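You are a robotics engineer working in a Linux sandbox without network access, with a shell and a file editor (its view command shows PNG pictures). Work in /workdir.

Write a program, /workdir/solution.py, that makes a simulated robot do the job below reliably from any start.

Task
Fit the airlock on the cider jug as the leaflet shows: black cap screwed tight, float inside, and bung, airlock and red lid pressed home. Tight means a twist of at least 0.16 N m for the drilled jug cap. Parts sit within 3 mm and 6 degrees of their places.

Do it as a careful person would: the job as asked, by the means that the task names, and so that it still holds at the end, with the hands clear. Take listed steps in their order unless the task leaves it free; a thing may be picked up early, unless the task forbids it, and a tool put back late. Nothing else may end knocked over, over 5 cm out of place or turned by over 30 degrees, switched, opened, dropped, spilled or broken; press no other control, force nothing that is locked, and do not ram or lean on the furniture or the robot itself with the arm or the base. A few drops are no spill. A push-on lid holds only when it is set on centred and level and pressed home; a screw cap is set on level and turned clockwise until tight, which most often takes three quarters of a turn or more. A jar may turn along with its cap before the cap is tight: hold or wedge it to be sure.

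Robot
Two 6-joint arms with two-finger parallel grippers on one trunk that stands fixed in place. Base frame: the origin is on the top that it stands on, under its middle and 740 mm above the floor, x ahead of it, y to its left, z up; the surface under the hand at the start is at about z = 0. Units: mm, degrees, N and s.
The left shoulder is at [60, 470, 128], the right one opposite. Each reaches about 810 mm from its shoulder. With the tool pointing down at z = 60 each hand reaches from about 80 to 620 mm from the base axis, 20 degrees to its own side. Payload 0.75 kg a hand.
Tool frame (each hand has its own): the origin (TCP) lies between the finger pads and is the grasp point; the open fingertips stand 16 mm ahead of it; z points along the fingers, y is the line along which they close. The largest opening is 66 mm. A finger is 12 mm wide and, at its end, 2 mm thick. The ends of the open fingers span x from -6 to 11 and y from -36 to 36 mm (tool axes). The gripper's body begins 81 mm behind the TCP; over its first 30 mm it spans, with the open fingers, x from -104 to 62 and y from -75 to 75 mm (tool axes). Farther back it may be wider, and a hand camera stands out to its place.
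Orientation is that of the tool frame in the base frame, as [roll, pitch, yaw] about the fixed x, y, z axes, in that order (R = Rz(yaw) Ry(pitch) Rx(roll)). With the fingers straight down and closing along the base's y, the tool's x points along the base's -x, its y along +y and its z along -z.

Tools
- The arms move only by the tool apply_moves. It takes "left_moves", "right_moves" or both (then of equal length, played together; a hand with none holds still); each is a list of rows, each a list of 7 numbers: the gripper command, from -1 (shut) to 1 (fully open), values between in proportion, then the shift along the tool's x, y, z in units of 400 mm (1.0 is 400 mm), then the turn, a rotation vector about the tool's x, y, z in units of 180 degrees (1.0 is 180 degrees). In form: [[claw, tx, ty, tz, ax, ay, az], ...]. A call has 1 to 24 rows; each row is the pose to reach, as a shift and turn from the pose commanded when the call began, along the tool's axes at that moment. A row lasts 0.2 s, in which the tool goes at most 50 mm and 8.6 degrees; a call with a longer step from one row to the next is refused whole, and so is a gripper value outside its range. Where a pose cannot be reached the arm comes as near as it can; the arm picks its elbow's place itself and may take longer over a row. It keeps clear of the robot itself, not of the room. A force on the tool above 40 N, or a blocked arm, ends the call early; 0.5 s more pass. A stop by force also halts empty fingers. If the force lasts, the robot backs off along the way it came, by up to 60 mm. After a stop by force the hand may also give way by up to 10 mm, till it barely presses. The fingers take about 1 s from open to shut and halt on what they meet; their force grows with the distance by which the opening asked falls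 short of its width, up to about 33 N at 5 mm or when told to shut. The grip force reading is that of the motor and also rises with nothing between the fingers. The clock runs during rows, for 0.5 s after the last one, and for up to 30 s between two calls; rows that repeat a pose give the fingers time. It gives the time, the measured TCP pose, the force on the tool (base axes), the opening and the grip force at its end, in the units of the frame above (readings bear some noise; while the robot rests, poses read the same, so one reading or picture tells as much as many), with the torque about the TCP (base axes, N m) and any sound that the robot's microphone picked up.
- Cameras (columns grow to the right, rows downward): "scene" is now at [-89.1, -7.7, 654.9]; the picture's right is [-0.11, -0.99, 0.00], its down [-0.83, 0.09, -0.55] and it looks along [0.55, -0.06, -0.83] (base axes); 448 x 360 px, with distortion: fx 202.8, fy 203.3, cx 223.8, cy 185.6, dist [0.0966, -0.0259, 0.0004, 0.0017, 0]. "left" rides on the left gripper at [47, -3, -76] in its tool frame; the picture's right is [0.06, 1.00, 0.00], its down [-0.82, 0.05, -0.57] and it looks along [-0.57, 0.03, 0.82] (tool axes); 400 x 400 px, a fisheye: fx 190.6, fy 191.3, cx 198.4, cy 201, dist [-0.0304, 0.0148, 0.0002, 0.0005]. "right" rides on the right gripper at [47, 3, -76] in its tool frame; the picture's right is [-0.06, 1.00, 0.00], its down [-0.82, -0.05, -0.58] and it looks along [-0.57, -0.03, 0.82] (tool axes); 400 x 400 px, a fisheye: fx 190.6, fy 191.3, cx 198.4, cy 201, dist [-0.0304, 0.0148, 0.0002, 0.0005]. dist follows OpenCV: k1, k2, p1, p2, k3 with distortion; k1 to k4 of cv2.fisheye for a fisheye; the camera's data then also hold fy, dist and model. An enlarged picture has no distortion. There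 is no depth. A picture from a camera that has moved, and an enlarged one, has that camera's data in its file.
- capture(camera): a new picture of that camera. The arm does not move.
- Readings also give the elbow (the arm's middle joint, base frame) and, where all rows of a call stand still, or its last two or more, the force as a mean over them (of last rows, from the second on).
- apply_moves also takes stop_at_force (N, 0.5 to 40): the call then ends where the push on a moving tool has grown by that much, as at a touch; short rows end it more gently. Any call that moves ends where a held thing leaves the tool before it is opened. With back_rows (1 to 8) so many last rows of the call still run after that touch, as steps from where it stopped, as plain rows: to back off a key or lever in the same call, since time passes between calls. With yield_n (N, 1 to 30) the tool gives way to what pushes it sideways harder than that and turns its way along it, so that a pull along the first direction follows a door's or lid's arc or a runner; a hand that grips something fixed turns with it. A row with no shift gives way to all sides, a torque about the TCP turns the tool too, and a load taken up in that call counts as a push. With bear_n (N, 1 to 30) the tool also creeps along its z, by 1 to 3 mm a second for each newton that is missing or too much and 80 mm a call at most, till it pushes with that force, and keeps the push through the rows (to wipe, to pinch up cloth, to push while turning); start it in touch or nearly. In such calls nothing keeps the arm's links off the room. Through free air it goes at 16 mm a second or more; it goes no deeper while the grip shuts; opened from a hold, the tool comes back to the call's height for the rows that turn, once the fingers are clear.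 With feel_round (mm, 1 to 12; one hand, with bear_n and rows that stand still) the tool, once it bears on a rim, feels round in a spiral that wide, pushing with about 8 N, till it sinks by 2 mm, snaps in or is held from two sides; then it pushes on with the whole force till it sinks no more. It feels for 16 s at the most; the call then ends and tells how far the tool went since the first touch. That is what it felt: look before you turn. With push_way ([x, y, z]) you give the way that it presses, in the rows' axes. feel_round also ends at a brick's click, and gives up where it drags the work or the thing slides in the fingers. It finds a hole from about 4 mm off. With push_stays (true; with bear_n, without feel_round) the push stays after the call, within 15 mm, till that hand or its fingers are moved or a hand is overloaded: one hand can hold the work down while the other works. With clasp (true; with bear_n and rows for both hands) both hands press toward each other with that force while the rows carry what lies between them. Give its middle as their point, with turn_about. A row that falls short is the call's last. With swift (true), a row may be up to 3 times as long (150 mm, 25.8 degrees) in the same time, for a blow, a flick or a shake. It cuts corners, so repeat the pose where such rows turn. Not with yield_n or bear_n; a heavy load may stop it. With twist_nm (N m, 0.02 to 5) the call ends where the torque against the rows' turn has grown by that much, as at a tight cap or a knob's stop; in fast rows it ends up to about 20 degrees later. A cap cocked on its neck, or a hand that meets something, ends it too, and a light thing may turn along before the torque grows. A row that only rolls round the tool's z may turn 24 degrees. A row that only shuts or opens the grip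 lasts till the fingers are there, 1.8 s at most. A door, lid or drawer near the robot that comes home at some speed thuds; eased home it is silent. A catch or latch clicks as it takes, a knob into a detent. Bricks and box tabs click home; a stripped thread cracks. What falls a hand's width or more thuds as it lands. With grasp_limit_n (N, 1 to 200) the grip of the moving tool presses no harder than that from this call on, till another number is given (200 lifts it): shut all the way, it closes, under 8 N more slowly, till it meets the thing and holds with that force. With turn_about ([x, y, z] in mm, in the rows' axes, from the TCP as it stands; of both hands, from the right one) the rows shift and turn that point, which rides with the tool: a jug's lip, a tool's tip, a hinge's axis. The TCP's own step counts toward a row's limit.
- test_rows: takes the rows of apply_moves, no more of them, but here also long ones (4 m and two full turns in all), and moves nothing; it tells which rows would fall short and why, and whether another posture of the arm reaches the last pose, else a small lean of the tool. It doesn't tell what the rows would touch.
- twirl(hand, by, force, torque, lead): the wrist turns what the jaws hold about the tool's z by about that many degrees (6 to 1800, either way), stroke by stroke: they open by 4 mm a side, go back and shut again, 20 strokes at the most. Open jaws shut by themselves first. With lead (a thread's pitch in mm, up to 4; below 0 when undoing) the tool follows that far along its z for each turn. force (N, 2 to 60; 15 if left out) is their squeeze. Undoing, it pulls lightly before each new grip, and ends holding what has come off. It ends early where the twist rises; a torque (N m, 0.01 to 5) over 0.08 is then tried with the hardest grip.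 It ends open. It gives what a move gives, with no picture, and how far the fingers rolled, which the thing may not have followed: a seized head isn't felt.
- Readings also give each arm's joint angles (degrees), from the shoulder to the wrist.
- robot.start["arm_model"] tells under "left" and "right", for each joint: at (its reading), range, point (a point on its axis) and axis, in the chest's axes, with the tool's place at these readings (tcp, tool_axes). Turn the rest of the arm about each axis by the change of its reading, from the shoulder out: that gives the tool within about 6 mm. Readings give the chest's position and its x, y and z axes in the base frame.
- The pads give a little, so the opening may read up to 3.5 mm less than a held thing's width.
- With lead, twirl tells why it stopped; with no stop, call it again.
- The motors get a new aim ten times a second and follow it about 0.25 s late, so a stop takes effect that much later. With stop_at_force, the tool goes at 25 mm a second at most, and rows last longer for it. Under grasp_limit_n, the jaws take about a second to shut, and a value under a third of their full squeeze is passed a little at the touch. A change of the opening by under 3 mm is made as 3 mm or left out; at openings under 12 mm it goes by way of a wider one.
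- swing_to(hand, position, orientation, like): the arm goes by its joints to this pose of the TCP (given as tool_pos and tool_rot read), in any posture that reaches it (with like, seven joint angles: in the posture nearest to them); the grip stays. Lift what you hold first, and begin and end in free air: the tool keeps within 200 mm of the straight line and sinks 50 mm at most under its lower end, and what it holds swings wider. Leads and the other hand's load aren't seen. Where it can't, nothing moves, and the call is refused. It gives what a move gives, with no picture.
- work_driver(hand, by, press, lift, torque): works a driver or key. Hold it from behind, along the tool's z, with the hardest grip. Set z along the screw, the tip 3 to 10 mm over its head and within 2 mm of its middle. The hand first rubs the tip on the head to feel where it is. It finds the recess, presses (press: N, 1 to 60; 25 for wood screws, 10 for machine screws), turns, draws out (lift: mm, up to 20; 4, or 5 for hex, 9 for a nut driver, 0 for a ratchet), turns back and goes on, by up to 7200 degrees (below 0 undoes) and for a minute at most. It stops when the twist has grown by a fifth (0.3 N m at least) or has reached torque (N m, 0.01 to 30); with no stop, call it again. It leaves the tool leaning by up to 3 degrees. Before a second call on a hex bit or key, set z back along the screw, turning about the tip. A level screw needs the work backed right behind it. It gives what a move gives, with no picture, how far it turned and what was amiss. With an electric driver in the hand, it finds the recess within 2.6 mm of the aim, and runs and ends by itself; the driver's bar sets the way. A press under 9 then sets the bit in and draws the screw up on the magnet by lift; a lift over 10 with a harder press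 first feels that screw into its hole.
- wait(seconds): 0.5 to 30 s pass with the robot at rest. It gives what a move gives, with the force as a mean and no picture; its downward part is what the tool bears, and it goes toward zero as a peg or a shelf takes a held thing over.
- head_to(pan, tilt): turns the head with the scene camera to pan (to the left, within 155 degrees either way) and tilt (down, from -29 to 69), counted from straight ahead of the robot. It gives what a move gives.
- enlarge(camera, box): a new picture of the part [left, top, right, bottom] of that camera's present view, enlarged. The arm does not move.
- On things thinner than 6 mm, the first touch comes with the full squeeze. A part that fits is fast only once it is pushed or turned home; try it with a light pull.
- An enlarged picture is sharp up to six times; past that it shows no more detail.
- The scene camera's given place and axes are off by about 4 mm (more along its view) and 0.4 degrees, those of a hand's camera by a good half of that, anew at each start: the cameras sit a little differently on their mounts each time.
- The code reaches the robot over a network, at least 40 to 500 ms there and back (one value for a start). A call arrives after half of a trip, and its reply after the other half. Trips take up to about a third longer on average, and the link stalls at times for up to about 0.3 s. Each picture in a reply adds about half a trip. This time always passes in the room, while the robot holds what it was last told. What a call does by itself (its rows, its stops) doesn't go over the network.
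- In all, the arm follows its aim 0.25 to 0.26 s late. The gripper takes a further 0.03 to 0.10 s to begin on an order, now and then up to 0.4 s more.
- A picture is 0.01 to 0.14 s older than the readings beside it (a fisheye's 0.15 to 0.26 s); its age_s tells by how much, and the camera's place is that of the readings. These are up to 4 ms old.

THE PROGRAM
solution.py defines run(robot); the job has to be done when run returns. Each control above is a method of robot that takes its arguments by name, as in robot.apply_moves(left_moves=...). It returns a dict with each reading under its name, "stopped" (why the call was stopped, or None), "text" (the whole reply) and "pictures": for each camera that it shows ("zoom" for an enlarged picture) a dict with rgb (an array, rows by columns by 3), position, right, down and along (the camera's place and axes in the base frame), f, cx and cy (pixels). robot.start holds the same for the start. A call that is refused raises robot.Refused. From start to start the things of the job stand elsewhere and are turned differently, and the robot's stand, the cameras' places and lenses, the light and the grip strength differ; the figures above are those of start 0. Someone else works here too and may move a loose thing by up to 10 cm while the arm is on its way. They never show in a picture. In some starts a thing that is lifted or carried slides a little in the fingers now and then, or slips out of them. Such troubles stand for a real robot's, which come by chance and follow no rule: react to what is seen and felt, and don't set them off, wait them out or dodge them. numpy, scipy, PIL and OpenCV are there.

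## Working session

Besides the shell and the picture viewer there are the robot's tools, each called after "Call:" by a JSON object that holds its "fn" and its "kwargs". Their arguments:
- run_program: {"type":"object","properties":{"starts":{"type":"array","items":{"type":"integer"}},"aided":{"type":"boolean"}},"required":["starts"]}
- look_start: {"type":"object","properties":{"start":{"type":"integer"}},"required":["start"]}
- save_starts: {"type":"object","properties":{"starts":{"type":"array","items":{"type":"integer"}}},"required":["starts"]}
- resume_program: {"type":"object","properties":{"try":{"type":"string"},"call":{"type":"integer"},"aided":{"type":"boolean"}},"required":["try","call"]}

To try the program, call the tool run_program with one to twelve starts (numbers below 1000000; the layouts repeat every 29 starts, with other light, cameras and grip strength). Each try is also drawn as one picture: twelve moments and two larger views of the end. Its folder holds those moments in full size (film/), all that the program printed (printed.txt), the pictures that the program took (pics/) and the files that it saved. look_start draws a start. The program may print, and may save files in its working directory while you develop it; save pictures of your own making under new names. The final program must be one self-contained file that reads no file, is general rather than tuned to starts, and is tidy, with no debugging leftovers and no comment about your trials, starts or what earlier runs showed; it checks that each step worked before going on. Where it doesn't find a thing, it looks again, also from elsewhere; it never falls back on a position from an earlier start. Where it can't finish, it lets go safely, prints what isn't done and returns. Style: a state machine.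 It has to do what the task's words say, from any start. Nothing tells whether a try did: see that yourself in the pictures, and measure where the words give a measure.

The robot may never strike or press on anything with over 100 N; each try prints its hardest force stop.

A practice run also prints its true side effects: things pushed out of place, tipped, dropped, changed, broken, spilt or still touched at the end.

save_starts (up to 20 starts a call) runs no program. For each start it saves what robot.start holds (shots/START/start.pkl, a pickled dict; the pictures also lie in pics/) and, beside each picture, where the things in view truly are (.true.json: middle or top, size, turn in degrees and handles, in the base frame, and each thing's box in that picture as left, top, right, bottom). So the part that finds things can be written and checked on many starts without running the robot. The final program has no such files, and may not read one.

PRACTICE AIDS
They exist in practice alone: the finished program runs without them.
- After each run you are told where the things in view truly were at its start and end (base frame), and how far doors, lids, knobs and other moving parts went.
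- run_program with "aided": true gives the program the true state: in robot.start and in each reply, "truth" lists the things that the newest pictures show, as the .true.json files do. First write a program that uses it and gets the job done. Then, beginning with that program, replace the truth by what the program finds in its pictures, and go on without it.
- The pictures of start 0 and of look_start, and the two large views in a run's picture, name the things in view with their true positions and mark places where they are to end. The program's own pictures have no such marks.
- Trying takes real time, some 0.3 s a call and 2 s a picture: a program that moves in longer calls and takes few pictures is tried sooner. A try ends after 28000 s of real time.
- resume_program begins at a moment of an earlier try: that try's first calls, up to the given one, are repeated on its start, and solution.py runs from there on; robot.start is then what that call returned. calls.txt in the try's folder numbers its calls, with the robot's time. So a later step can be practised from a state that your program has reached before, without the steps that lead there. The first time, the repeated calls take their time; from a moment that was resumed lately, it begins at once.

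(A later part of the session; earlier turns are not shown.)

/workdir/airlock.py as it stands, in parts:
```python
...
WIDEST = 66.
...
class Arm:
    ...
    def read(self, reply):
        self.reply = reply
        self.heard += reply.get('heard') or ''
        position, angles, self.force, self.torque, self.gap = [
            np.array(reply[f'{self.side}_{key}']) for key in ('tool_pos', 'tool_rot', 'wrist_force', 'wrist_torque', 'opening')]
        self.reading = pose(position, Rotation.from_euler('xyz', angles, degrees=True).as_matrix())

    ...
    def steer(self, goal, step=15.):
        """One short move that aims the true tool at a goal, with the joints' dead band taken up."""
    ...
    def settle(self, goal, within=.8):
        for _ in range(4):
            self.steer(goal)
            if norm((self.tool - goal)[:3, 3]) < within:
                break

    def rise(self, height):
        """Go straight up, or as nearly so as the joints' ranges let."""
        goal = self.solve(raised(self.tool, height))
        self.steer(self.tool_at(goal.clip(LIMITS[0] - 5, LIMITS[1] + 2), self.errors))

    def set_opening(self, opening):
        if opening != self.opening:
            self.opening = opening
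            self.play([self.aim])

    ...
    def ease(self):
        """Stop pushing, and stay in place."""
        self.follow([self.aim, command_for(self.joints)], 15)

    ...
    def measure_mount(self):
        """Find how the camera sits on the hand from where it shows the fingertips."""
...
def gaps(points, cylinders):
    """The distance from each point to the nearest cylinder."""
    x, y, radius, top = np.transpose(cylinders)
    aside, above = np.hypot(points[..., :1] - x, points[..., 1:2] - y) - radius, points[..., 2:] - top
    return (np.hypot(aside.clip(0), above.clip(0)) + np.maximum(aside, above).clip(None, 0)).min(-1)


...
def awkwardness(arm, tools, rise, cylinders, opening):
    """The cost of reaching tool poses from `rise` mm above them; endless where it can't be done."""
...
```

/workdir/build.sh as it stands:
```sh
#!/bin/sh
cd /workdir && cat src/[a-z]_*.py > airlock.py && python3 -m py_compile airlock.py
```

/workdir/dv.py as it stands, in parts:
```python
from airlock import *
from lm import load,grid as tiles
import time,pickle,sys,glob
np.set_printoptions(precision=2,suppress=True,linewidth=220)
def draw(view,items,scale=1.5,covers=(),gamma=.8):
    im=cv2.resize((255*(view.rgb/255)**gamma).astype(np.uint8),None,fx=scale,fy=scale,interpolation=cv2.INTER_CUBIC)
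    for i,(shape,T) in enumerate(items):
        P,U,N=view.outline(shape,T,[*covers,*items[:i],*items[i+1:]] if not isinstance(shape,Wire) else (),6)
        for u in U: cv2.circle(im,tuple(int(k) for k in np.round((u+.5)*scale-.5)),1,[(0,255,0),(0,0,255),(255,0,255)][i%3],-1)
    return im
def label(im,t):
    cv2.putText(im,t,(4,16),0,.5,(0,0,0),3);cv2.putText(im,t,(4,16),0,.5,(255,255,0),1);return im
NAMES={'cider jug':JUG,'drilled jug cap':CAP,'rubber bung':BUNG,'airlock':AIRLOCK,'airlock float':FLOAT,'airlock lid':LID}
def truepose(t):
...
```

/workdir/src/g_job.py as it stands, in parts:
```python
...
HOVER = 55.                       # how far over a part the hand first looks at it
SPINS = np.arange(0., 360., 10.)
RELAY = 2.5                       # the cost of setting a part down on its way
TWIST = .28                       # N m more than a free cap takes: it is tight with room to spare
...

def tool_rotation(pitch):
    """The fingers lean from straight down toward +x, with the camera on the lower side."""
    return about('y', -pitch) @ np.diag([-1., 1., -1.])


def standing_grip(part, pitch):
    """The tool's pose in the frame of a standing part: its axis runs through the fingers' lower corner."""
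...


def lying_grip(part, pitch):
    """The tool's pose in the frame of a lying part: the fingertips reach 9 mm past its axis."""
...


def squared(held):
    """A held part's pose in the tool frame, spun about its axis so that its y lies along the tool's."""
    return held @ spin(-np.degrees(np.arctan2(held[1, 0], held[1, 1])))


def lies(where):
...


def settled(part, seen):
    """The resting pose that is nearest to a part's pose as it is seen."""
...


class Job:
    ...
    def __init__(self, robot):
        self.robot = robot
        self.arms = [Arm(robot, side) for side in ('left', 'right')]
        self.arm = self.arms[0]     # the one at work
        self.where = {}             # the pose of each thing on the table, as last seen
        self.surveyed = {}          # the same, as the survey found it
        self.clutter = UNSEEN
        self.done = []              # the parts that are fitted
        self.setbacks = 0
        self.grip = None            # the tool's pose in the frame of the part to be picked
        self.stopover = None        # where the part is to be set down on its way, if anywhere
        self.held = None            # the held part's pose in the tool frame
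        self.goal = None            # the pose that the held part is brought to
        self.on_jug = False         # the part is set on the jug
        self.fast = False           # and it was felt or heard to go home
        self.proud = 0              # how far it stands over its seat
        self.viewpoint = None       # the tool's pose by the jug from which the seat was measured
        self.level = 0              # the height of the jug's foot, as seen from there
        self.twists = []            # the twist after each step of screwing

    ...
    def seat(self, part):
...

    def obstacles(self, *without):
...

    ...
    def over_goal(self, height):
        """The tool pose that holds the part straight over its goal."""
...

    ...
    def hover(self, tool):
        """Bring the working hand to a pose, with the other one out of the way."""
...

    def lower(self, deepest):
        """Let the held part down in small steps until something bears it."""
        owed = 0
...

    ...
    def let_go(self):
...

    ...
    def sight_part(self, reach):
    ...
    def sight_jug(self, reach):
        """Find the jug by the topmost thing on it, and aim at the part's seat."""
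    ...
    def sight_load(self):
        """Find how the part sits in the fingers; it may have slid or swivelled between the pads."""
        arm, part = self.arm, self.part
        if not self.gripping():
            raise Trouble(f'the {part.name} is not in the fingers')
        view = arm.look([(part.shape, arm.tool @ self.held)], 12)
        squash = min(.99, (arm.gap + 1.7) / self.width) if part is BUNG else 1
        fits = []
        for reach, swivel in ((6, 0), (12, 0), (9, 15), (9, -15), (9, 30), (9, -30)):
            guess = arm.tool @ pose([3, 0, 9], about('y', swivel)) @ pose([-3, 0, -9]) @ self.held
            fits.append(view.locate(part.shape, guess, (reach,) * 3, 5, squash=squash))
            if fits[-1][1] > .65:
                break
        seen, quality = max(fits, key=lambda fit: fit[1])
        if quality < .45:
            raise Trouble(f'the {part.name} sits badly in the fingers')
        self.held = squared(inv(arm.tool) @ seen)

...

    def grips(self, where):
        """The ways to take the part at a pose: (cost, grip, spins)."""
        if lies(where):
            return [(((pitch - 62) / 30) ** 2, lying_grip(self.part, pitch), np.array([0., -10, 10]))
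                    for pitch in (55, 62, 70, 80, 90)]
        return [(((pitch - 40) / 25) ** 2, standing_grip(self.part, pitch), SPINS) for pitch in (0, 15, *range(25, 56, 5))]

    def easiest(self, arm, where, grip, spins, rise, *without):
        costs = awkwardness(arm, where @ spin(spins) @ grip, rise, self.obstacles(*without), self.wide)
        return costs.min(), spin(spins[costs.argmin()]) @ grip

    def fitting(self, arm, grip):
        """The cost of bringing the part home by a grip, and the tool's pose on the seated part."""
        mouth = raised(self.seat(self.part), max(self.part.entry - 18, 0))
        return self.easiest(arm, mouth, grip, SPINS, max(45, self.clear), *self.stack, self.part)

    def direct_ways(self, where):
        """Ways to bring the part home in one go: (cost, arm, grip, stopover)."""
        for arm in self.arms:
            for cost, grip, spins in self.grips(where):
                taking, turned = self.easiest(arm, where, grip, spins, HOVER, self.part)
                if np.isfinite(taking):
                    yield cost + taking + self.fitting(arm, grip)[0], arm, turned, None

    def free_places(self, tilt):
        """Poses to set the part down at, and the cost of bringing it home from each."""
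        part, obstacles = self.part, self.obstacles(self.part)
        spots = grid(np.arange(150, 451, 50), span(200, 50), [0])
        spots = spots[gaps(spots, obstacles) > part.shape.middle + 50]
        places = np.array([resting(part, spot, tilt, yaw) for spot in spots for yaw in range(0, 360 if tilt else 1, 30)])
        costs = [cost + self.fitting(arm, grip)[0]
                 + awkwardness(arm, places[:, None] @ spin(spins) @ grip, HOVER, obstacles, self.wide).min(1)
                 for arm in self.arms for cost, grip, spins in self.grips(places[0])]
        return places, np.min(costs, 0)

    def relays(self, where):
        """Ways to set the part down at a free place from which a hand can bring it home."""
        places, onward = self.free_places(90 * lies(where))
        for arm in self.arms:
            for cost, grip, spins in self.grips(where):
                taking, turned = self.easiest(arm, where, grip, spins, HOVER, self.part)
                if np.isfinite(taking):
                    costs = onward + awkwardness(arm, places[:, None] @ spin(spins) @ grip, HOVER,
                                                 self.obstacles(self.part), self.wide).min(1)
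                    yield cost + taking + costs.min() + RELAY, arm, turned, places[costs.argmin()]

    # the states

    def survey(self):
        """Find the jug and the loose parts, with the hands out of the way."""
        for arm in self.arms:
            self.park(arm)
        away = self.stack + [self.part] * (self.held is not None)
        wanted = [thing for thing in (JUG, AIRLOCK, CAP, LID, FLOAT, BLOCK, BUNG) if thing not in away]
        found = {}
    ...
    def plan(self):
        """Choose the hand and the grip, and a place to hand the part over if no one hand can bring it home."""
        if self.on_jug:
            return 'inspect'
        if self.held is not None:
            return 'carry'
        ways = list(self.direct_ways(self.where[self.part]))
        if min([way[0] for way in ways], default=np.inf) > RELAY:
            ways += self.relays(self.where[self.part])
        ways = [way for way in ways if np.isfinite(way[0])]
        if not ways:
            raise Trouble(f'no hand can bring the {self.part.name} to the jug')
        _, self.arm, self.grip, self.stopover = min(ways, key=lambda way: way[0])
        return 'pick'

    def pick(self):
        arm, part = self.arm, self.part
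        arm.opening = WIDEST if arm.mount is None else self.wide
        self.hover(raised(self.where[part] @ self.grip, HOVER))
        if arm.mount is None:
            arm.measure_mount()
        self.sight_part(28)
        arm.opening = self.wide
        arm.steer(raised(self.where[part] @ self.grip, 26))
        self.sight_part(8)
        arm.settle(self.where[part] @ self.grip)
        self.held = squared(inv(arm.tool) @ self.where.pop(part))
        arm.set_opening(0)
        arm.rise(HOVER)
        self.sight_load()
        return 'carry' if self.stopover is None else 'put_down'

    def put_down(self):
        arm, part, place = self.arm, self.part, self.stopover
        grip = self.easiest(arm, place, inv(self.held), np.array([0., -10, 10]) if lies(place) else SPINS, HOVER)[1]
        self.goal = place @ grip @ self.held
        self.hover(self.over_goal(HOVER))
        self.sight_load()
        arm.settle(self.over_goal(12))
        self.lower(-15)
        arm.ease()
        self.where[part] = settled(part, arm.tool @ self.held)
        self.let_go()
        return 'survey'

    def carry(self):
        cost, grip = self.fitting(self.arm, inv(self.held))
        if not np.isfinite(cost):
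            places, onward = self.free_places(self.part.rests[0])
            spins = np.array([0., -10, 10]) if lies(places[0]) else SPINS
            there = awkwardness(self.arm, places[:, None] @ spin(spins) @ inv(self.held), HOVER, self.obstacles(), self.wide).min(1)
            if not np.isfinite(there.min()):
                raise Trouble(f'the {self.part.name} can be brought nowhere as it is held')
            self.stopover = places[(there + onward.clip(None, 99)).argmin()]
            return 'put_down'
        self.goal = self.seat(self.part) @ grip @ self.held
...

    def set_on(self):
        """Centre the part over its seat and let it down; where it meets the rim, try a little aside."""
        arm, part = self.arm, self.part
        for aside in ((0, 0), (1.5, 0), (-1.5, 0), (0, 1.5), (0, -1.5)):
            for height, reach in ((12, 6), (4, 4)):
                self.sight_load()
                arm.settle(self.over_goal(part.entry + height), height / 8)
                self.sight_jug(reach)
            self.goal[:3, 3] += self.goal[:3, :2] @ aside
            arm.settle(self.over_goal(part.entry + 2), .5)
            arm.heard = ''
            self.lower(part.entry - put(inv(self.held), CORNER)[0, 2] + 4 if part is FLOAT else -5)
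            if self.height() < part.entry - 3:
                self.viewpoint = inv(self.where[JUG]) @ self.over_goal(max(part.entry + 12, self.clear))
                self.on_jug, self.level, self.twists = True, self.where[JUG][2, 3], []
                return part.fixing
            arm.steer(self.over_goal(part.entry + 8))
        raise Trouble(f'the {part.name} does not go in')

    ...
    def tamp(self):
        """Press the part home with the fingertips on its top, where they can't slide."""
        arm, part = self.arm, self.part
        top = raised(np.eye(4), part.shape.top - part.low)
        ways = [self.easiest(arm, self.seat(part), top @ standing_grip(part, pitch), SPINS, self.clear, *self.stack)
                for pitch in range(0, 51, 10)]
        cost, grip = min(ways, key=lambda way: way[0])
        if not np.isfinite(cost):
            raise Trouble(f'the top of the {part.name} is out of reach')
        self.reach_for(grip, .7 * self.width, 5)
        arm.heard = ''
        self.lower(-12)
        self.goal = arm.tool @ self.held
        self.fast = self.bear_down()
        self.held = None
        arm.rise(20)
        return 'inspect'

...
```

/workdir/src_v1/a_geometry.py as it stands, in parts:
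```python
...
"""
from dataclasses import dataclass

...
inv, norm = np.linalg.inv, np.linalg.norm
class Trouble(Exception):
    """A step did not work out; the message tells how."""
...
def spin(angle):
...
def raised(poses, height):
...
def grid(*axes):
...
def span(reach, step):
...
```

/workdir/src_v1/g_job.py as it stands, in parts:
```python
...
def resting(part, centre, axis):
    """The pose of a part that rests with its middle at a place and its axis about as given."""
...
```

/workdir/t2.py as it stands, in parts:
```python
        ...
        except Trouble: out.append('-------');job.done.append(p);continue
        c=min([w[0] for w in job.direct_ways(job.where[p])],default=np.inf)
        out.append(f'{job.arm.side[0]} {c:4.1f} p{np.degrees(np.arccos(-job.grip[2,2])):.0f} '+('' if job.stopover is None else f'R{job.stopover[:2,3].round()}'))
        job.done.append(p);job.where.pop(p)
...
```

```bash
cd /workdir && cat > ed.py <<'E'
def sub(p,pairs):
    s=open(p).read()
    for a,b in pairs:
        assert s.count(a)==1,(p,a,s.count(a))
        s=s.replace(a,b)
    open(p,'w').write(s)
def between(p,a,b,new):
    s=open(p).read();i=s.index(a);j=s.index(b,i) if b else len(s)
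    open(p,'w').write(s[:i]+new+s[j:])
E
python3 - <<'E'
from ed import *
p='src/g_job.py'
between(p,"    def grips(self","    # the states",'''    def grips(self, where):
        """The grips for the part in a stance, each with a cost."""
        if lies(where):
            return [(((pitch - 62) / 30) ** 2, lying_grip(self.part, pitch)) for pitch in (55, 62, 70, 80, 90)]
        return [(((pitch - 40) / 25) ** 2, standing_grip(self.part, pitch)) for pitch in (0, 15, *range(25, 56, 5))]

    def easiest(self, arm, where, grip, rise, *without, opening=None):
        """The least cost of a grip as it is spun round the part at one pose or at each of many, and that grip."""
        grips = spin(ROLLS if lies(where.reshape(-1, 4, 4)[0]) else SPINS) @ grip
        costs = awkwardness(arm, where[..., None, :, :] @ grips, rise, self.obstacles(*without), opening or self.wide)
        return costs.min(-1), grips[costs.argmin(-1)]

    def fitting(self, arm, grip):
        """The cost of bringing the part home by a grip, and the tool's pose on the seated part."""
        mouth = raised(self.seat(self.part), max(self.part.entry - 18, 0))
        return self.easiest(arm, mouth, grip, max(45, self.clear), *self.stack, self.part)

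    def takings(self, where):
        """The ways to pick the part up; where it is hemmed in, the fingers open less."""
        for arm in self.arms:
            for cost, grip in self.grips(where):
                for extra, opening in ((0, self.wide), (.6, self.width + 10)):
                    taking, turned = self.easiest(arm, where, grip, HOVER, self.part, opening=opening)
                    if np.isfinite(taking):
                        yield Way(cost + extra + taking, arm, turned, opening)

    def free_places(self, tilt):
        """Poses to set the part down at, and the cost of bringing it home from each."""
        part = self.part
        spots = grid(np.arange(150, 451, 50), span(200, 50), [0])
        spots = spots[gaps(spots, self.obstacles(part)) > part.shape.middle + 50]
        places = np.array([resting(part, spot, tilt, yaw) for spot in spots for yaw in range(0, 360 if tilt else 1, 30)])
        costs = [cost + self.fitting(arm, grip)[0] + self.easiest(arm, places, grip, HOVER, part)[0]
                 for arm in self.arms for cost, grip in self.grips(places[0])]
        return places, np.min(costs, 0)

    def relay(self, way, places, onward):
        """A way that goes on to the best of the free places."""
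        costs = self.easiest(way.arm, places, unspun(way.grip), HOVER, self.part)[0] + onward
        return way._replace(cost=way.cost + costs.min() + RELAY, stopover=places[costs.argmin()])

''')
between(p,"        ways = list(self.direct_ways","    def pick(",'''        where = self.where[self.part]
        takings = list(self.takings(where))
        ways = [way._replace(cost=way.cost + self.fitting(way.arm, way.grip)[0]) for way in takings]
        if min([way.cost for way in ways], default=0) > RELAY:
            places, onward = self.free_places(90 * lies(where))
            ways += [self.relay(way, places, onward) for way in takings]
        ways = [way for way in ways if np.isfinite(way.cost)]
        if not ways:
            raise Trouble(f'no hand can bring the {self.part.name} to the jug')
        self.way = min(ways, key=lambda way: way.cost)
        self.arm = self.way.arm
        return 'pick'

''')
between(p,"    def pick(","    def set_on(",'''    def pick(self):
        arm, part, grip = self.arm, self.part, self.way.grip
        arm.opening = WIDEST if arm.mount is None else self.way.opening
        self.hover(raised(self.where[part] @ grip, HOVER))
        if arm.mount is None:
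            arm.measure_mount()
        self.sight_part(28)
        arm.set_opening(self.way.opening)
        arm.steer(raised(self.where[part] @ grip, 26))
        self.sight_part(8)
        arm.settle(self.where[part] @ grip)
        self.held = squared(inv(arm.tool) @ self.where.pop(part))
        arm.set_opening(0)
        arm.rise(HOVER)
        self.sight_load()
        return 'carry' if self.way.stopover is None else 'put_down'

    def put_down(self):
        arm, part, place = self.arm, self.part, self.way.stopover
        self.goal = place @ self.easiest(arm, place, inv(self.held), HOVER)[1] @ self.held
        self.hover(self.over_goal(HOVER))
        self.sight_load()
        arm.settle(self.over_goal(12))
        self.lower(-15)
        arm.ease()
        self.where[part] = settled(part, arm.tool @ self.held)
        self.let_go()
        return 'survey'

    def carry(self):
        cost, grip = self.fitting(self.arm, inv(self.held))
        if not np.isfinite(cost):
            places, onward = self.free_places(self.part.rests[0])
            self.way = self.relay(Way(0, self.arm, inv(self.held), 0), places, onward.clip(None, 99))
            if not np.isfinite(self.way.cost):
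                raise Trouble(f'the {self.part.name} can be brought nowhere as it is held')
            return 'put_down'
        self.goal = self.seat(self.part) @ grip @ self.held
        self.hover(self.over_goal(self.part.entry + 30))
        self.sight_jug(22)
        return 'set_on'

''')
sub(p,[("""        self.grip = None            # the tool's pose in the frame of the part to be picked
        self.stopover = None        # where the part is to be set down on its way, if anywhere
""","""        self.way = None             # the plan for the part
"""),("top @ standing_grip(part, pitch), SPINS, self.clear","top @ standing_grip(part, pitch), self.clear"),
("""SPINS = np.arange(0., 360., 10.)
""","""SPINS = np.arange(0., 360., 10.)  # the turns about its axis at which a standing part can be taken
ROLLS = span(14., 7.)             # and a lying one
"""),
("def tool_rotation(","""# The tool's pose in the part's frame, the fingers' opening, and where the part is set down on its way, if anywhere.
Way = namedtuple('Way', 'cost arm grip opening stopover', defaults=[None])


def tool_rotation("""),
('''def squared(held):
    """A held part's pose in the tool frame, spun about its axis so that its y lies along the tool's."""
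    return held @ spin(-np.degrees(np.arctan2(held[1, 0], held[1, 1])))
''','''def unspun(grip):
    """A grip, spun about the part's axis so that the fingers close along the part's y."""
    return spin(np.degrees(np.arctan2(grip[0, 1], grip[1, 1]))) @ grip
'''),("squared(inv(arm.tool) @ self.where.pop(part))","inv(unspun(inv(self.where.pop(part)) @ arm.tool))"),
("squared(inv(arm.tool) @ seen)","inv(unspun(inv(seen) @ arm.tool))")])
sub('src/a_geometry.py',[("from dataclasses","from collections import namedtuple\nfrom dataclasses")])
sub('t2.py',[("c=min([w[0] for w in job.direct_ways(job.where[p])],default=np.inf)","c=job.way.cost;job.grip=job.way.grip;job.stopover=job.way.stopover"),("{c:4.1f} p","{c:4.1f} {'N' if job.way.opening<job.wide else 'p'}")])
E
./build.sh; export OMP_NUM_THREADS=1; (python3 t2.py "[0,1,4,8,11,22]" > a.txt & python3 t2.py "[15,16,19,25,26,27]" > b.txt; wait); cat a.txt b.txt
```

```text
0 l  1.1 p40  | l  0.7 p40  | r  2.3 p90  | l  1.9 p55  | l  0.1 p40  0.4
1 l  1.1 p35  | l  0.7 p40  | l  0.6 p55  | l  1.6 p55  | r  2.8 p35 R[400.  50.] 3.3
4 r  1.0 p40  | l  3.7 p35 R[400. 100.] | r  0.2 p70  | r  0.7 p40  | r  0.1 p35  1.5
8 r  1.1 p35  | r  0.7 p40  | r  0.5 p80  | r  0.0 p40  | r  0.3 p35  0.4
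11 l  1.1 p40  | l  0.8 p35  | r  0.1 p62  | l  0.2 p50  | r  2.9 p35 R[300.   0.] 2.0
22 l  1.2 p35  | l  1.5 p25  | l  0.1 p70  | l  0.0 p40  | l  0.1 p35  0.4
15 r  1.1 p40  | l  0.8 p40  | r  2.6 N62  | r  0.9 p55  | r  0.5 p55  0.5
16 l  1.6 p40  | l  0.9 p35  | l  0.0 p62  | r  0.9 p55  | l  0.0 p40  0.4
19 r  1.1 p35  | l  0.8 p35  | r  0.0 p62  | r  0.2 p40  | r  0.1 p40  0.4
25 l  1.1 p35  | l  0.7 p40  | r  2.6 p62 R[226. 142.] | l  0.0 p40  | r  3.2 p40 R[400. 100.] 5.2
26 l  1.1 p40  | r  0.8 p35  | r  0.0 p62  | r  0.0 p40  | r  0.1 p35  0.5
27 l  1.1 p40  | r  0.7 p40  | r  0.0 p62  | r  0.4 p45  | l  0.1 p45  0.4
```

Call:
{"fn": "run_program", "kwargs": {"starts": [1,25,15,4,7,3], "aided": true}}

```text
start 1: the program ran to its end; ended at 458 s after 381 calls; force stops 0; side effects: none; picture: runs/018_start1/film.png
truly, at the start (base frame, mm): cider jug middle [323.0, 226.0, 116.0], turned -66.0 degrees; airlock float middle [349.0, -230.0, 18.0], turned 119.0 degrees; drilled jug cap middle [332.0, -29.0, 8.0], turned -14.0 degrees; rubber bung middle [129.0, -106.0, 13.0], turned -95.0 degrees; airlock middle [243.0, -36.0, 18.0], turned -72.0 degrees; airlock lid middle [293.0, -358.0, 7.0], turned -168.0 degrees; leaflet middle [554.0, 332.0, 133.0], turned -83.0 degrees; airlock block middle [200.0, -220.0, 13.0], turned -90.0 degrees; scrumpy bottle middle [640.0, -550.0, 125.0], turned -76.0 degrees; scrumpy bottle middle [620.0, -650.0, 125.0], turned -101.0 degrees
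truly, at the end (base frame, mm): cider jug middle [387.0, 198.0, 116.0], turned -72.0 degrees; airlock float middle [388.0, 195.0, 301.0], turned 141.0 degrees; drilled jug cap middle [387.0, 198.0, 227.0], turned -93.0 degrees; rubber bung middle [387.0, 198.0, 238.0], turned -32.0 degrees; airlock middle [387.0, 198.0, 282.0], turned 135.0 degrees; airlock lid middle [293.0, -358.0, 7.0], turned -168.0 degrees
   MOVED c12 cider jug [323.0, 226.0, 116.0]->[385.0, 197.0, 116.0]
carry: the jug is not where it was
inspect: the float is not home
inspect: the float is not home
inspect: the float is not home
inspect: the float is not where it was
inspect: the float is not where it was
inspect: the float is not home
inspect: the float is not where it was
inspect: the float is not home
inspect: the float is not where it was
Not fitted: float, red lid.

start 25: the program ran to its end; ended at 456 s after 372 calls; force stops 1, the hardest at 49 N; side effects: none; picture: runs/018_start25/film.png
truly, at the start (base frame, mm): cider jug middle [246.0, 326.0, 116.0], turned 127.0 degrees; airlock float middle [47.0, -95.0, 18.0], turned 84.0 degrees; drilled jug cap middle [200.0, 142.0, 8.0], turned -102.0 degrees; rubber bung middle [321.0, 36.0, 13.0], turned 63.0 degrees; airlock middle [277.0, -355.0, 18.0], turned -80.0 degrees; airlock lid middle [114.0, -299.0, 7.0], turned -121.0 degrees; leaflet middle [557.0, 361.0, 133.0], turned -91.0 degrees; scrumpy bottle middle [590.0, -500.0, 125.0], turned -76.0 degrees; scrumpy bottle middle [570.0, -600.0, 125.0], turned -101.0 degrees
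truly, at the end (base frame, mm): cider jug middle [202.0, 252.0, 116.0], turned 115.0 degrees; drilled jug cap middle [202.0, 252.0, 227.0], turned 155.0 degrees; rubber bung middle [202.0, 252.0, 238.0], turned -49.0 degrees; airlock middle [202.0, 252.0, 282.0], turned -102.0 degrees; airlock lid middle [202.0, 252.0, 326.0], turned -170.0 degrees; scrumpy bottle middle [570.0, -600.0, 125.0], turned -101.0 degrees
   MOVED c12 cider jug [246.0, 326.0, 116.0]->[194.0, 248.0, 116.0]
   !! call 12 stopped: stopped in row 19 (left hand): the force on the tool passed its limit at 49 N (the readings are from after the stop); the commanded pose is now the measured one
pick: the hand was stopped on its way
   MOVED c302 airlock lid [111.0, -303.0, 62.0]->[291.0, -3.0, 62.0]
The airlock is fitted.

start 15: the program ran to its end; ended at 481 s after 416 calls; force stops 0; side effects: none; picture: runs/018_start15/film.png
truly, at the start (base frame, mm): cider jug middle [247.0, 96.0, 116.0], turned -18.0 degrees; airlock float middle [246.0, -280.0, 18.0], turned 152.0 degrees; drilled jug cap middle [88.0, 212.0, 8.0], turned -139.0 degrees; rubber bung middle [355.0, 268.0, 13.0], turned 16.0 degrees; airlock middle [271.0, -46.0, 18.0], turned -3.0 degrees; airlock lid middle [517.0, -68.0, 7.0], turned -93.0 degrees; leaflet middle [540.0, 263.0, 133.0], turned -95.0 degrees; scrumpy bottle middle [670.0, -550.0, 125.0], turned -101.0 degrees
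truly, at the end (base frame, mm): cider jug middle [250.0, 92.0, 116.0], turned -29.0 degrees; drilled jug cap middle [250.0, 92.0, 227.0], turned -161.0 degrees; rubber bung middle [250.0, 92.0, 238.0], turned -37.0 degrees; airlock middle [250.0, 92.0, 282.0], turned 101.0 degrees; airlock lid middle [250.0, 92.0, 326.0], turned -13.0 degrees
set_on: the jug is not where it was
plan: no hand can bring the airlock to the jug
The airlock is fitted.

start 4: the program ran to its end; ended at 547 s after 374 calls; force stops 0; side effects: none; picture: runs/018_start4/film.png
truly, at the start (base frame, mm): cider jug middle [441.0, -160.0, 116.0], turned -167.0 degrees; airlock float middle [219.0, -400.0, 18.0], turned 158.0 degrees; drilled jug cap middle [433.0, 55.0, 8.0], turned 30.0 degrees; rubber bung middle [182.0, 294.0, 13.0], turned 81.0 degrees; airlock middle [249.0, 6.0, 18.0], turned -149.0 degrees; airlock lid middle [344.0, -305.0, 7.0], turned -74.0 degrees; airlock block middle [250.0, -170.0, 13.0], turned -90.0 degrees
truly, at the end (base frame, mm): cider jug middle [440.0, -159.0, 116.0], turned -173.0 degrees; airlock float middle [437.0, -160.0, 301.0], turned 58.0 degrees; drilled jug cap middle [440.0, -159.0, 227.0], turned 42.0 degrees; rubber bung middle [440.0, -159.0, 238.0], turned 83.0 degrees; airlock middle [440.0, -159.0, 282.0], turned 132.0 degrees; airlock lid middle [440.0, -159.0, 326.0], turned -124.0 degrees
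   MOVED c251 airlock [249.0, 6.0, 18.0]->[205.0, 29.0, 18.0]
   MOVED c252 airlock [205.0, 29.0, 18.0]->[179.0, 33.0, 18.0]
pick: the airlock is not where it was
The airlock is fitted.

start 7: the program ran to its end; ended at 496 s after 310 calls; force stops 0; side effects: none; picture: runs/018_start7/film.png
truly, at the start (base frame, mm): cider jug middle [363.0, 101.0, 116.0], turned -25.0 degrees; airlock float middle [240.0, 97.0, 18.0], turned -143.0 degrees; drilled jug cap middle [186.0, 290.0, 8.0], turned 66.0 degrees; rubber bung middle [106.0, 289.0, 13.0], turned -78.0 degrees; airlock middle [146.0, 138.0, 18.0], turned -121.0 degrees; airlock lid middle [144.0, 7.0, 7.0], turned 67.0 degrees; leaflet middle [549.0, 419.0, 133.0], turned -88.0 degrees; scrumpy bottle middle [670.0, -500.0, 125.0], turned -101.0 degrees
truly, at the end (base frame, mm): cider jug middle [362.0, 101.0, 116.0], turned -33.0 degrees; airlock float middle [363.0, 99.0, 301.0], turned 173.0 degrees; drilled jug cap middle [362.0, 101.0, 227.0], turned -123.0 degrees; rubber bung middle [362.0, 101.0, 238.0], turned 123.0 degrees; airlock middle [362.0, 101.0, 282.0], turned 97.0 degrees; airlock lid middle [362.0, 101.0, 326.0], turned 137.0 degrees; leaflet middle [549.0, 419.0, 133.0], turned -88.0 degrees
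The airlock is fitted.

start 3: the program ran to its end; ended at 462 s after 387 calls; force stops 0; side effects: none; picture: runs/018_start3/film.png
truly, at the start (base frame, mm): cider jug middle [460.0, 28.0, 116.0], turned -165.0 degrees; airlock float middle [198.0, 63.0, 18.0], turned -62.0 degrees; drilled jug cap middle [272.0, 374.0, 8.0], turned -114.0 degrees; rubber bung middle [160.0, 127.0, 13.0], turned 56.0 degrees; airlock middle [142.0, -1.0, 18.0], turned 180.0 degrees; airlock lid middle [415.0, -277.0, 7.0], turned -111.0 degrees; leaflet middle [603.0, 442.0, 133.0], turned -98.0 degrees; scrumpy bottle middle [670.0, -550.0, 125.0], turned -101.0 degrees
truly, at the end (base frame, mm): cider jug middle [452.0, 25.0, 116.0], turned -179.0 degrees; airlock float middle [451.0, 27.0, 301.0], turned 35.0 degrees; drilled jug cap middle [452.0, 25.0, 227.0], turned -78.0 degrees; rubber bung middle [452.0, 25.0, 238.0], turned 118.0 degrees; airlock middle [452.0, 25.0, 282.0], turned -153.0 degrees; airlock lid middle [452.0, 25.0, 326.0], turned -172.0 degrees
The airlock is fitted.
```

```bash
cd /workdir; sed -n 1,14p runs/018_start1/log.txt | cut -c1-150; grep -n -A3 "> let_in" runs/018_start*/log.txt | cut -c1-150; grep -h -A2 "> inspect" runs/018_start*/log.txt | grep -v "^--" | paste - - - | awk '{$1=$1};1' | sed 's/gap.*fit/fit/' | cut -c1-150
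```

```text
> survey     cap l c0 t0 gap 65.9 F [-0.8  0.1  0.5] q [-49.  -1.  79.  -0. 104. -49.]
   map#0 jug (array([322., 221., 116.]), array([0., 0., 1.]))
   map#0 airlock (array([243., -39.,  18.]), array([-0.3,  0.9,  0. ]))
   map#0 black cap (array([332., -32.,   8.]), array([0., 0., 1.]))
   map#0 red lid (array([ 292., -359.,    6.]), array([0., 0., 1.]))
   map#0 float (array([ 349., -232.,   18.]), array([0., 0., 1.]))
   map#0 block (array([ 201., -222.,    0.]), array([0., 0., 1.]))
   map#0 bung (array([ 129., -109.,   13.]), array([0., 0., 1.]))
> plan       cap l c11 t8 gap 65.9 F [4.4 0.4 5.4] q [ 29. -35.  95.   0. 105.  -0.]
> pick       cap l c11 t8 gap 65.9 F [4.4 0.4 5.4] q [ 29. -35.  95.   0. 105.  -0.]
   MOVED c12 cider jug [323.0, 226.0, 116.0]->[385.0, 197.0, 116.0]
   fit#0 c14 black cap q=1.00 shift [-0.1  3.8 -0.5] tilt [ 0.3  0.1 -0. ]
   fit#1 c17 black cap q=0.96 shift [-1.   2.1 -2.2] tilt [ 0.3 -0.2 -0. ]
   fit#2 c24 black cap q=0.98 shift [-0.3 -1.7  3.3] tilt [0.2 0.6 0. ]
runs/018_start1/log.txt:97:> let_in    loat l c280 t343 gap 23.0 F [ 4.7 -3.2  4.4] q [-39. -23. 109.   0.  33.   0.] off [ 0.7  0.9 27.5]
runs/018_start1/log.txt-98-> inspect   loat l c282 t345 gap 44.3 F [-5.3  2.5 -6.5] q [-39. -22. 104.   0.  38.  -0.]
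runs/018_start1/log.txt-99-   fit#42 c284 float q=0.51 shift [-6.4  3.   3.5] tilt [-0.  -0.4 -0. ]
runs/018_start1/log.txt-100-   TROUBLE inspect c284: Trouble('the float is not home')
--
runs/018_start15/log.txt:139:> let_in    loat r c367 t426 gap 22.8 F [ 4.2 10.1  4.6] q [71. 10. 72.  0. 37.  3.] off [-0.2  0.6 28. ]
runs/018_start15/log.txt-140-> inspect   loat r c369 t428 gap 43.9 F [-4.1 -9.7 -6.7] q [71. 11. 66. -0. 42.  3.]
runs/018_start15/log.txt-141-   fit#60 c371 float q=0.64 shift [ 1.1  1.  -0.5] tilt [-0.1 -0.  -0. ]
runs/018_start15/log.txt-142-   proud -0.5
--
runs/018_start25/log.txt:98:> let_in    loat l c285 t347 gap 23.0 F [ 3. -2.  5.] q [-64. -42. 111.   7.  70. -14.] off [ 0.4  0.2 26.2]
runs/018_start25/log.txt-99-> inspect   loat l c287 t349 gap 44.0 F [-2.4  0.9 -6.6] q [-64. -41. 104.   6.  75. -13.]
runs/018_start25/log.txt-100-   fit#41 c289 float q=0.65 shift [-1.1  2.1  0.3] tilt [-1.6  1.4 -0. ]
runs/018_start25/log.txt-101-   proud 0.3
--
runs/018_start3/log.txt:119:> let_in    loat l c340 t404 gap 23.2 F [ 3.7 -4.8  0.8] q [-48.  15.  64.  -0.  50.   2.] off [-1.3  1.4 23.3]
runs/018_start3/log.txt-120-> inspect   loat l c342 t407 gap 44.4 F [-8.4  8.8 -8.8] q [-48.  17.  56.  -0.  57.   2.]
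runs/018_start3/log.txt-121-   fit#51 c344 float q=0.57 shift [-0.2  3.1 -0.5] tilt [ 0.  -0.3 -0. ]
runs/018_start3/log.txt-122-   proud -0.5
--
runs/018_start4/log.txt:123:> let_in    loat r c336 t492 gap 23.5 F [3.9 2.4 0.5] q [38.  1. 74.  1. 66.  4.] off [-1.1 -0.8 24.1]
runs/018_start4/log.txt-124-> inspect   loat r c338 t495 gap 44.3 F [-6.6 -5.  -7.4] q [38.  3. 67.  2. 71.  3.]
runs/018_start4/log.txt-125-   fit#52 c340 float q=0.57 shift [-2.1 -0.6 -1.9] tilt [ 0.1  0.2 -0. ]
runs/018_start4/log.txt-126-   proud -1.9
--
runs/018_start7/log.txt:98:> let_in    loat l c263 t423 gap 23.2 F [ 2.9 -4.3  1.8] q [-53.   5.  67.   6.  76.  -2.] off [ 0.2  0.8 22.2]
runs/018_start7/log.txt-99-> inspect   loat l c265 t426 gap 44.2 F [-4.9  9.7 -9.5] q [-53.   7.  59.   6.  82.  -2.]
runs/018_start7/log.txt-100-   fit#49 c267 float q=0.52 shift [ 0.6 -2.4 -1.4] tilt [ 0.  0. -0.]
runs/018_start7/log.txt-101-   proud -1.4
> inspect cap l c131 t174 fit#11 c133 black cap q=0.95 shift [0.9 1.9 0.2] tilt [-0.1 0.8 -0. ] proud 0.3
> inspect bung l c192 t241 fit#24 c194 bung q=0.85 shift [ 0.4 0.6 -0.1] tilt [ 0. -0.1 -0. ] proud 0.9
> inspect lock l c239 t297 fit#33 c241 airlock q=0.77 shift [ 1. -0.5 -0.8] tilt [ 0.2 -0. -0. ] proud -0.4
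> inspect loat l c282 t345 fit#42 c284 float q=0.51 shift [-6.4 3. 3.5] tilt [-0. -0.4 -0. ] TROUBLE inspect c284: Trouble('the float is not home')
> inspect loat l c294 t354 fit#43 c296 float q=0.59 shift [-12.6 1.6 11.7] tilt [ 0.1 0. -0. ] TROUBLE inspect c296: Trouble('the float is not home')
> inspect loat l c306 t367 fit#44 c308 float q=0.57 shift [-6.7 1.6 0.2] tilt [ 0.1 0.1 -0. ] TROUBLE inspect c308: Trouble('the float is not home')
> inspect loat l c318 t381 fit#45 c320 float q=0.46 shift [-12.9 2.4 -2.1] tilt [-0.1 0. -0. ] TROUBLE inspect c320: Trouble('the float is not where i
> inspect loat l c330 t394 fit#46 c332 float q=0.45 shift [-14.3 1.7 -1.7] tilt [-0.3 0.1 -0. ] TROUBLE inspect c332: Trouble('the float is not where 
> inspect loat l c342 t408 fit#47 c344 float q=0.54 shift [-6.5 1.3 -0.6] tilt [ 0.1 0.1 -0. ] TROUBLE inspect c344: Trouble('the float is not home')
> inspect loat l c354 t421 fit#48 c356 float q=0.45 shift [-13.2 1.9 -1.8] tilt [-0.2 0.1 -0. ] TROUBLE inspect c356: Trouble('the float is not where 
> inspect loat l c366 t435 fit#49 c368 float q=0.51 shift [-6.3 1.1 0.6] tilt [ 0. -0.1 -0. ] TROUBLE inspect c368: Trouble('the float is not home')
> inspect loat l c378 t448 fit#50 c380 float q=0.38 shift [-9.3 -8.9 -6.8] tilt [-0.2 0. -0. ] TROUBLE inspect c380: Trouble('the float is not where i
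> inspect cap r c230 t271 fit#28 c232 black cap q=0.92 shift [ 3.6 -5.8 1.9] tilt [ 0.2 -0.2 -0. ] proud -3.4
> inspect bung l c274 t320 fit#42 c276 bung q=0.82 shift [-1. 1. 0.] tilt [ 0.7 -0.8 -0. ] proud 0.3
> inspect lock l c329 t383 fit#51 c331 airlock q=0.75 shift [ 0.1 0.2 -0.9] tilt [ 0.2 -0.4 -0. ] proud 0.2
> inspect loat r c369 t428 fit#60 c371 float q=0.64 shift [ 1.1 1. -0.5] tilt [-0.1 -0. -0. ] proud -0.5
> inspect lid r c413 t473 fit#69 c415 red lid q=0.80 shift [ 0.1 -0.7 -0.1] tilt [ 0. 0.2 -0. ] proud 0.1
> inspect cap l c130 t170 fit#10 c132 black cap q=0.87 shift [ 4.7 3.8 -0.2] tilt [-0.6 0.4 -0. ] proud -0.2
> inspect bung l c172 t218 fit#19 c174 bung q=0.85 shift [0.4 0.5 0.1] tilt [-0.3 -0.1 -0. ] proud 0.8
> inspect lock r c239 t290 fit#32 c241 airlock q=0.82 shift [ 0.3 0.2 -5.3] tilt [ 0.5 0.4 -0. ] proud -0.0
> inspect loat l c287 t349 fit#41 c289 float q=0.65 shift [-1.1 2.1 0.3] tilt [-1.6 1.4 -0. ] proud 0.3
> inspect lid l c369 t450 fit#54 c371 red lid q=0.88 shift [ 1. 0.4 -0.8] tilt [-0.5 -0.4 -0. ] proud -0.2
> inspect cap l c198 t245 fit#18 c200 black cap q=0.85 shift [-6.6 -3.2 -2.3] tilt [ 0. -1.4 -0. ] proud -2.4
> inspect bung l c254 t304 fit#28 c256 bung q=0.83 shift [ 2.2 1.7 -0.4] tilt [ 0.3 -1.7 -0. ] proud -0.3
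> inspect lock r c301 t358 fit#42 c303 airlock q=0.81 shift [ 0. -0.2 -0.2] tilt [ 1.2 0.1 -0. ] proud 0.7
> inspect loat l c342 t407 fit#51 c344 float q=0.57 shift [-0.2 3.1 -0.5] tilt [ 0. -0.3 -0. ] proud -0.5
> inspect lid r c384 t455 fit#60 c386 red lid q=0.92 shift [-0.1 -0.4 -0.7] tilt [ 1.3 0.8 -0. ] proud -0.7
> inspect cap r c140 t219 fit#12 c142 black cap q=0.90 shift [-0.3 1.4 -0.6] tilt [ 0.6 -1.3 -0. ] proud -0.3
> inspect bung r c248 t364 fit#33 c250 bung q=0.84 shift [-0.5 -0.5 -0.1] tilt [ 0.6 -0. -0. ] proud 0.8
> inspect lock r c301 t443 fit#43 c303 airlock q=0.80 shift [ 0.3 -0.6 -0.1] tilt [ 0.5 0. -0. ] proud 0.6
> inspect loat r c338 t495 fit#52 c340 float q=0.57 shift [-2.1 -0.6 -1.9] tilt [ 0.1 0.2 -0. ] proud -1.9
> inspect lid r c371 t540 fit#61 c373 red lid q=0.86 shift [ 0.3 0.3 -0.2] tilt [ 0.9 0.7 -0. ] proud -0.2
> inspect cap l c138 t230 fit#12 c140 black cap q=0.89 shift [-0.5 1. 0.2] tilt [-0.5 -0.9 -0. ] proud -2.1
> inspect bung l c180 t297 fit#21 c182 bung q=0.85 shift [-0.7 -0.1 -0.1] tilt [ 0.4 -0.3 -0. ] proud 0.2
> inspect lock l c226 t368 fit#40 c228 airlock q=0.77 shift [-0.3 -0.5 -0.7] tilt [ 0.2 -0.1 -0. ] proud -0.1
> inspect loat l c265 t426 fit#49 c267 float q=0.52 shift [ 0.6 -2.4 -1.4] tilt [ 0. 0. -0.] proud -1.4
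> inspect lid l c307 t488 fit#58 c309 red lid q=0.78 shift [-0.2 -1.4 -0.8] tilt [ 0.3 -0.1 -0. ] proud -0.8
```

```bash
cd /workdir && python3 tr.py runs/018_start25 1 16 | cut -c1-200; echo; python3 tr.py runs/018_start1 10 14 | cut -c1-200; grep -B12 -A14 "TROUBLE" runs/018_start4/log.txt | cut -c1-150;  grep -B9 -A3 "TROUBLE" runs/018_start15/log.txt | cut -c1-150
```

```text
1 apply l t2.6 10 last [ 80.7 276.  -31.8] [ -4.  -14.6 -30. ] gap 66.0 pos [226.7, 561.1, 360.5] q [-28.1 -34.5  95.6  -0.5 105.    1.4] F [3.6, 0.5, 5.2]
2 swing l t3.4 1 last [0 0 0] [0 0 0] gap 66.0 pos [223.9, 563.3, 359.8] q [-29.3 -34.6  95.7  -0.4 105.2   0.3] F [-1.0, -2.6, -5.0]
3 apply r t5.2 6 last [ 76.3 -94.1 -36.2] [  4.  -14.4  29.9] gap 66.0 pos [226.2, -563.9, 363.6] q [-29.2 -34.1  94.6  -0.2 105.5  -0.1] F [3.2, 0.3, 5.4]
4 swing r t6.0 1 last [0 0 0] [0 0 0] gap 66.0 pos [224.8, -563.6, 363.9] q [-29.4 -34.4  94.8  -0.2 105.4   0. ] F [3.6, -0.4, 5.6]
5 head_ r t7.2 1 last [0 0 0] [0 0 0] gap 66.0 pos [224.8, -563.7, 363.7] q [-29.4 -34.4  94.8  -0.2 105.4   0. ] F [3.1, -0.7, 5.3]
6 enlarge {'camera': 'scene', 'box': [24, 92, 164, 204]}
7 enlarge {'camera': 'scene', 'box': [24, 196, 164, 308]}
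8 enlarge {'camera': 'scene', 'box': [154, 92, 294, 204]}
9 enlarge {'camera': 'scene', 'box': [154, 196, 294, 308]}
10 enlarge {'camera': 'scene', 'box': [284, 92, 424, 204]}
11 enlarge {'camera': 'scene', 'box': [284, 196, 424, 308]}
12 apply l t16.0 19 last [ 292.2 -359.1  213. ] [ 18.2 -19.1  35.9] gap 66.0 pos [236.6, 151.1, 173.4] q [ 81.   -6.3 117.2 -44.   63.9 102.4] F [-1.2, 4.4, -1.7]
13 apply l t17.0 2 last [1.8 4.3 1.8] [-1.   0.2  0.1] gap 66.0 pos [236.2, 152.5, 172.8] q [ 81.   -6.3 117.2 -43.6  64.2 102.5] F [-1.2, 2.7, -0.8]
14 apply l t18.0 1 last [0. 0. 0.] [-0.  0. -0.] gap 62.0 pos [236.2, 153.2, 172.7] q [ 81.   -6.3 117.2 -43.6  64.4 102.8] F [-0.3, 2.2, -0.2]
15 apply l t19.2 3 last [-19.7  -2.3 -24.5] [-0.1  0.2 -0.8] gap 62.0 pos [236.5, 156.6, 197.3] q [ 81.   -7.6 113.7 -42.   69.3  99.3] F [0.5, 0.5, -4.8]
16 apply l t24.2 20 last [-133.1  387.2 -163.7] [-20.5  22.3 -21.8] gap 62.0 pos [219.5, 564.2, 361.0] q [-28.9 -35.5  96.   -1.6 105.1   1.4] F [-0.8, -2.9, -5.3]

10 enlarge {'camera': 'scene', 'box': [284, 92, 424, 204]}
11 enlarge {'camera': 'scene', 'box': [284, 196, 424, 308]}
12 apply l t17.5 23 last [ 271.8 -573.1  210.6] [ 10.1 -19.7  17.5] gap 65.9 pos [330.5, -29.8, 79.8] q [ 73.1  43.7  57.9 -35.7  76.9  91.6] F [-4.2, 14.3, -1.1]
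13 enlarge {'camera': 'left', 'box': [120, 120, 280, 280]}
14 enlarge {'camera': 'left', 'box': [110, 7, 284, 181]}
   fit#31 c227 bung q=0.73 shift [-0.2 -0.4  0.1] tilt [-0.1  0.2 -0. ]
   fit#32 c231 black cap q=0.83 shift [0.3 0.2 0.1] tilt [ 0.  -0.6 -0. ]
> press     bung r c242 t356 gap 24.0 F [-1.2 -0.2  5. ] q [ 30.   2.  92.  26.  54. -34.] off [0.1 0.5 2. ]
   !! call 245 heard snap
> inspect   bung r c248 t364 gap 47.0 F [ 0.1 -0.8 -4.6] q [ 30.   2.  86.  24.  59. -31.]
   fit#33 c250 bung q=0.84 shift [-0.5 -0.5 -0.1] tilt [ 0.6 -0.  -0. ]
   proud 0.8
> plan      lock r c250 t366 gap 47.0 F [-0.6 -0.8 -0.3] q [ 30.   2.  86.  24.  59. -31.]
> pick      lock r c250 t366 gap 47.0 F [-0.6 -0.8 -0.3] q [ 30.   2.  86.  24.  59. -31.]
   MOVED c251 airlock [249.0, 6.0, 18.0]->[205.0, 29.0, 18.0]
   MOVED c252 airlock [205.0, 29.0, 18.0]->[179.0, 33.0, 18.0]
   fit#34 c252 airlock q=0.31 shift [-28.7  31.4  -1.3] tilt [-0.   0.1  0.1]
   TROUBLE pick c252: Trouble('the airlock is not where it was')
> back_off  lock r c252 t371 gap 56.2 F [1.1 1.1 3.6] q [59. 46. 49. 23. 97. 29.]
> survey    lock r c254 t375 gap 56.2 F [ -8.1 -14.5  -3.7] q [ 59.  46.  37.  23. 108.  34.]
   map#2 jug (array([ 450., -162.,  116.]), array([0., 0., 1.]))
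   map#2 airlock (array([181.,  28.,  18.]), array([0.9, 0.4, 0. ]))
   map#2 red lid (array([ 347., -308.,    6.]), array([0., 0., 1.]))
   map#2 float (array([ 221., -404.,   18.]), array([0., 0., 1.]))
   map#2 block (array([ 252., -174.,    0.]), array([0., 0., 1.]))
> plan      lock r c262 t382 gap 56.2 F [ 2.6 -0.8  5.5] q [-30. -35.  95.   0. 105.  -0.]
> pick      lock r c262 t382 gap 56.2 F [ 2.6 -0.8  5.5] q [-30. -35.  95.   0. 105.  -0.]
   fit#35 c264 airlock q=0.78 shift [ 4.7 -0.8  1.9] tilt [ 0.3 -0.7 -0.1]
   fit#36 c266 airlock q=0.87 shift [-0.2  1.  -0.3] tilt [ 0.1 -0.2 -0.5]
   fit#37 c273 airlock q=0.78 shift [-2.  -0.8  2.6] tilt [-0.1  0.2  0. ]
> carry     lock r c273 t405 gap 34.0 F [-0.4  0.9 -5.3] q [64. 48. 49. 29. 98. 41.] off [-306.1  168.5 -154.2]
   fit#38 c275 bung q=0.81 shift [-3.5  1.   3.3] tilt [-0.1 -0.1 -0. ]
> set_on     cap r c27 t34 gap 41.5 F [ -5.8 -13.   -7.1] q [ 70.  24.  54.   7.  64. -11.] off [ 1.9 -6.  56.5]
   fit#4 c28 black cap q=0.93 shift [-0.  -0.1 -0. ] tilt [ 0.1  0.1 -0. ]
   fit#5 c33 neck q=0.57 shift [ 2.6 -3.   3. ] tilt [ 1.6 -0.3 -0. ]
   fit#6 c34 black cap q=0.92 shift [-0. -0.  0.] tilt [ 0. -0. -0.]
   fit#7 c39 neck q=0.57 shift [1.  3.1 2.1] tilt [-0.9 -1.7 -0. ]
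   fit#8 c48 black cap q=0.48 shift [-1.1 -3.   4.9] tilt [ 0.8  4.4 -0.2]
   fit#9 c48 black cap q=0.48 shift [-2.2 -4.6  7.5] tilt [-2.   1.1 -0.1]
   fit#10 c48 black cap q=0.91 shift [-0.2 -0.8  1.9] tilt [-1.3 -4.3  1. ]
   fit#11 c51 neck q=0.48 shift [-1.4  3.7  1. ] tilt [ 0.4 -1.2 -0. ]
   TROUBLE set_on c51: Trouble('the jug is not where it was')
> back_off   cap r c51 t53 gap 41.1 F [ 1.2  2.3 -4.1] q [ 69.  17.  74.  14.  40. -17.] off [ 0.4 -0.4 25.4]
> survey     cap r c53 t56 gap 41.1 F [ -4.3 -11.5  -5.4] q [ 68.  17.  69.  14.  45. -16.] off [-0.2 -0.2 51. ]
   map#1 jug (array([248., 101., 116.]), array([0., 0., 1.]))
--
   fit#39 c253 bung q=0.35 shift [-4.1  5.  -3.2] tilt [-5.4  4.6  3.2]
   fit#40 c253 bung q=0.34 shift [-0.5  0.3 -7.6] tilt [ 0.8  0.6 -0.1]
   fit#41 c258 black cap q=0.89 shift [-0.4 -0.4  1. ] tilt [ 0.2 -0.1 -0. ]
> press     bung l c269 t314 gap 24.1 F [ 1.6 -5.4  8.8] q [-63. -13. 108.   2.  45.  -3.] off [ 0.3 -1.2  1.4]
   !! call 271 heard snap
> inspect   bung l c274 t320 gap 46.9 F [ 1.6 -0.2 -4.9] q [-63. -13. 103.   2.  51.  -3.]
   fit#42 c276 bung q=0.82 shift [-1.  1.  0.] tilt [ 0.7 -0.8 -0. ]
   proud 0.3
> plan      lock l c276 t321 gap 46.9 F [-0.7 -1.3  0.1] q [-63. -13. 103.   2.  51.  -2.]
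   TROUBLE plan c276: Trouble('no hand can bring the airlock to the jug')
> back_off  lock l c276 t321 gap 46.9 F [-0.7 -1.3  0.1] q [-63. -13. 103.   2.  51.  -2.]
> survey    lock l c279 t325 gap 56.1 F [-3.3  5.6 -5.9] q [-63. -12.  89.   1.  63.  -2.]
   map#2 jug (array([252.,  97., 116.]), array([0., 0., 1.]))
```

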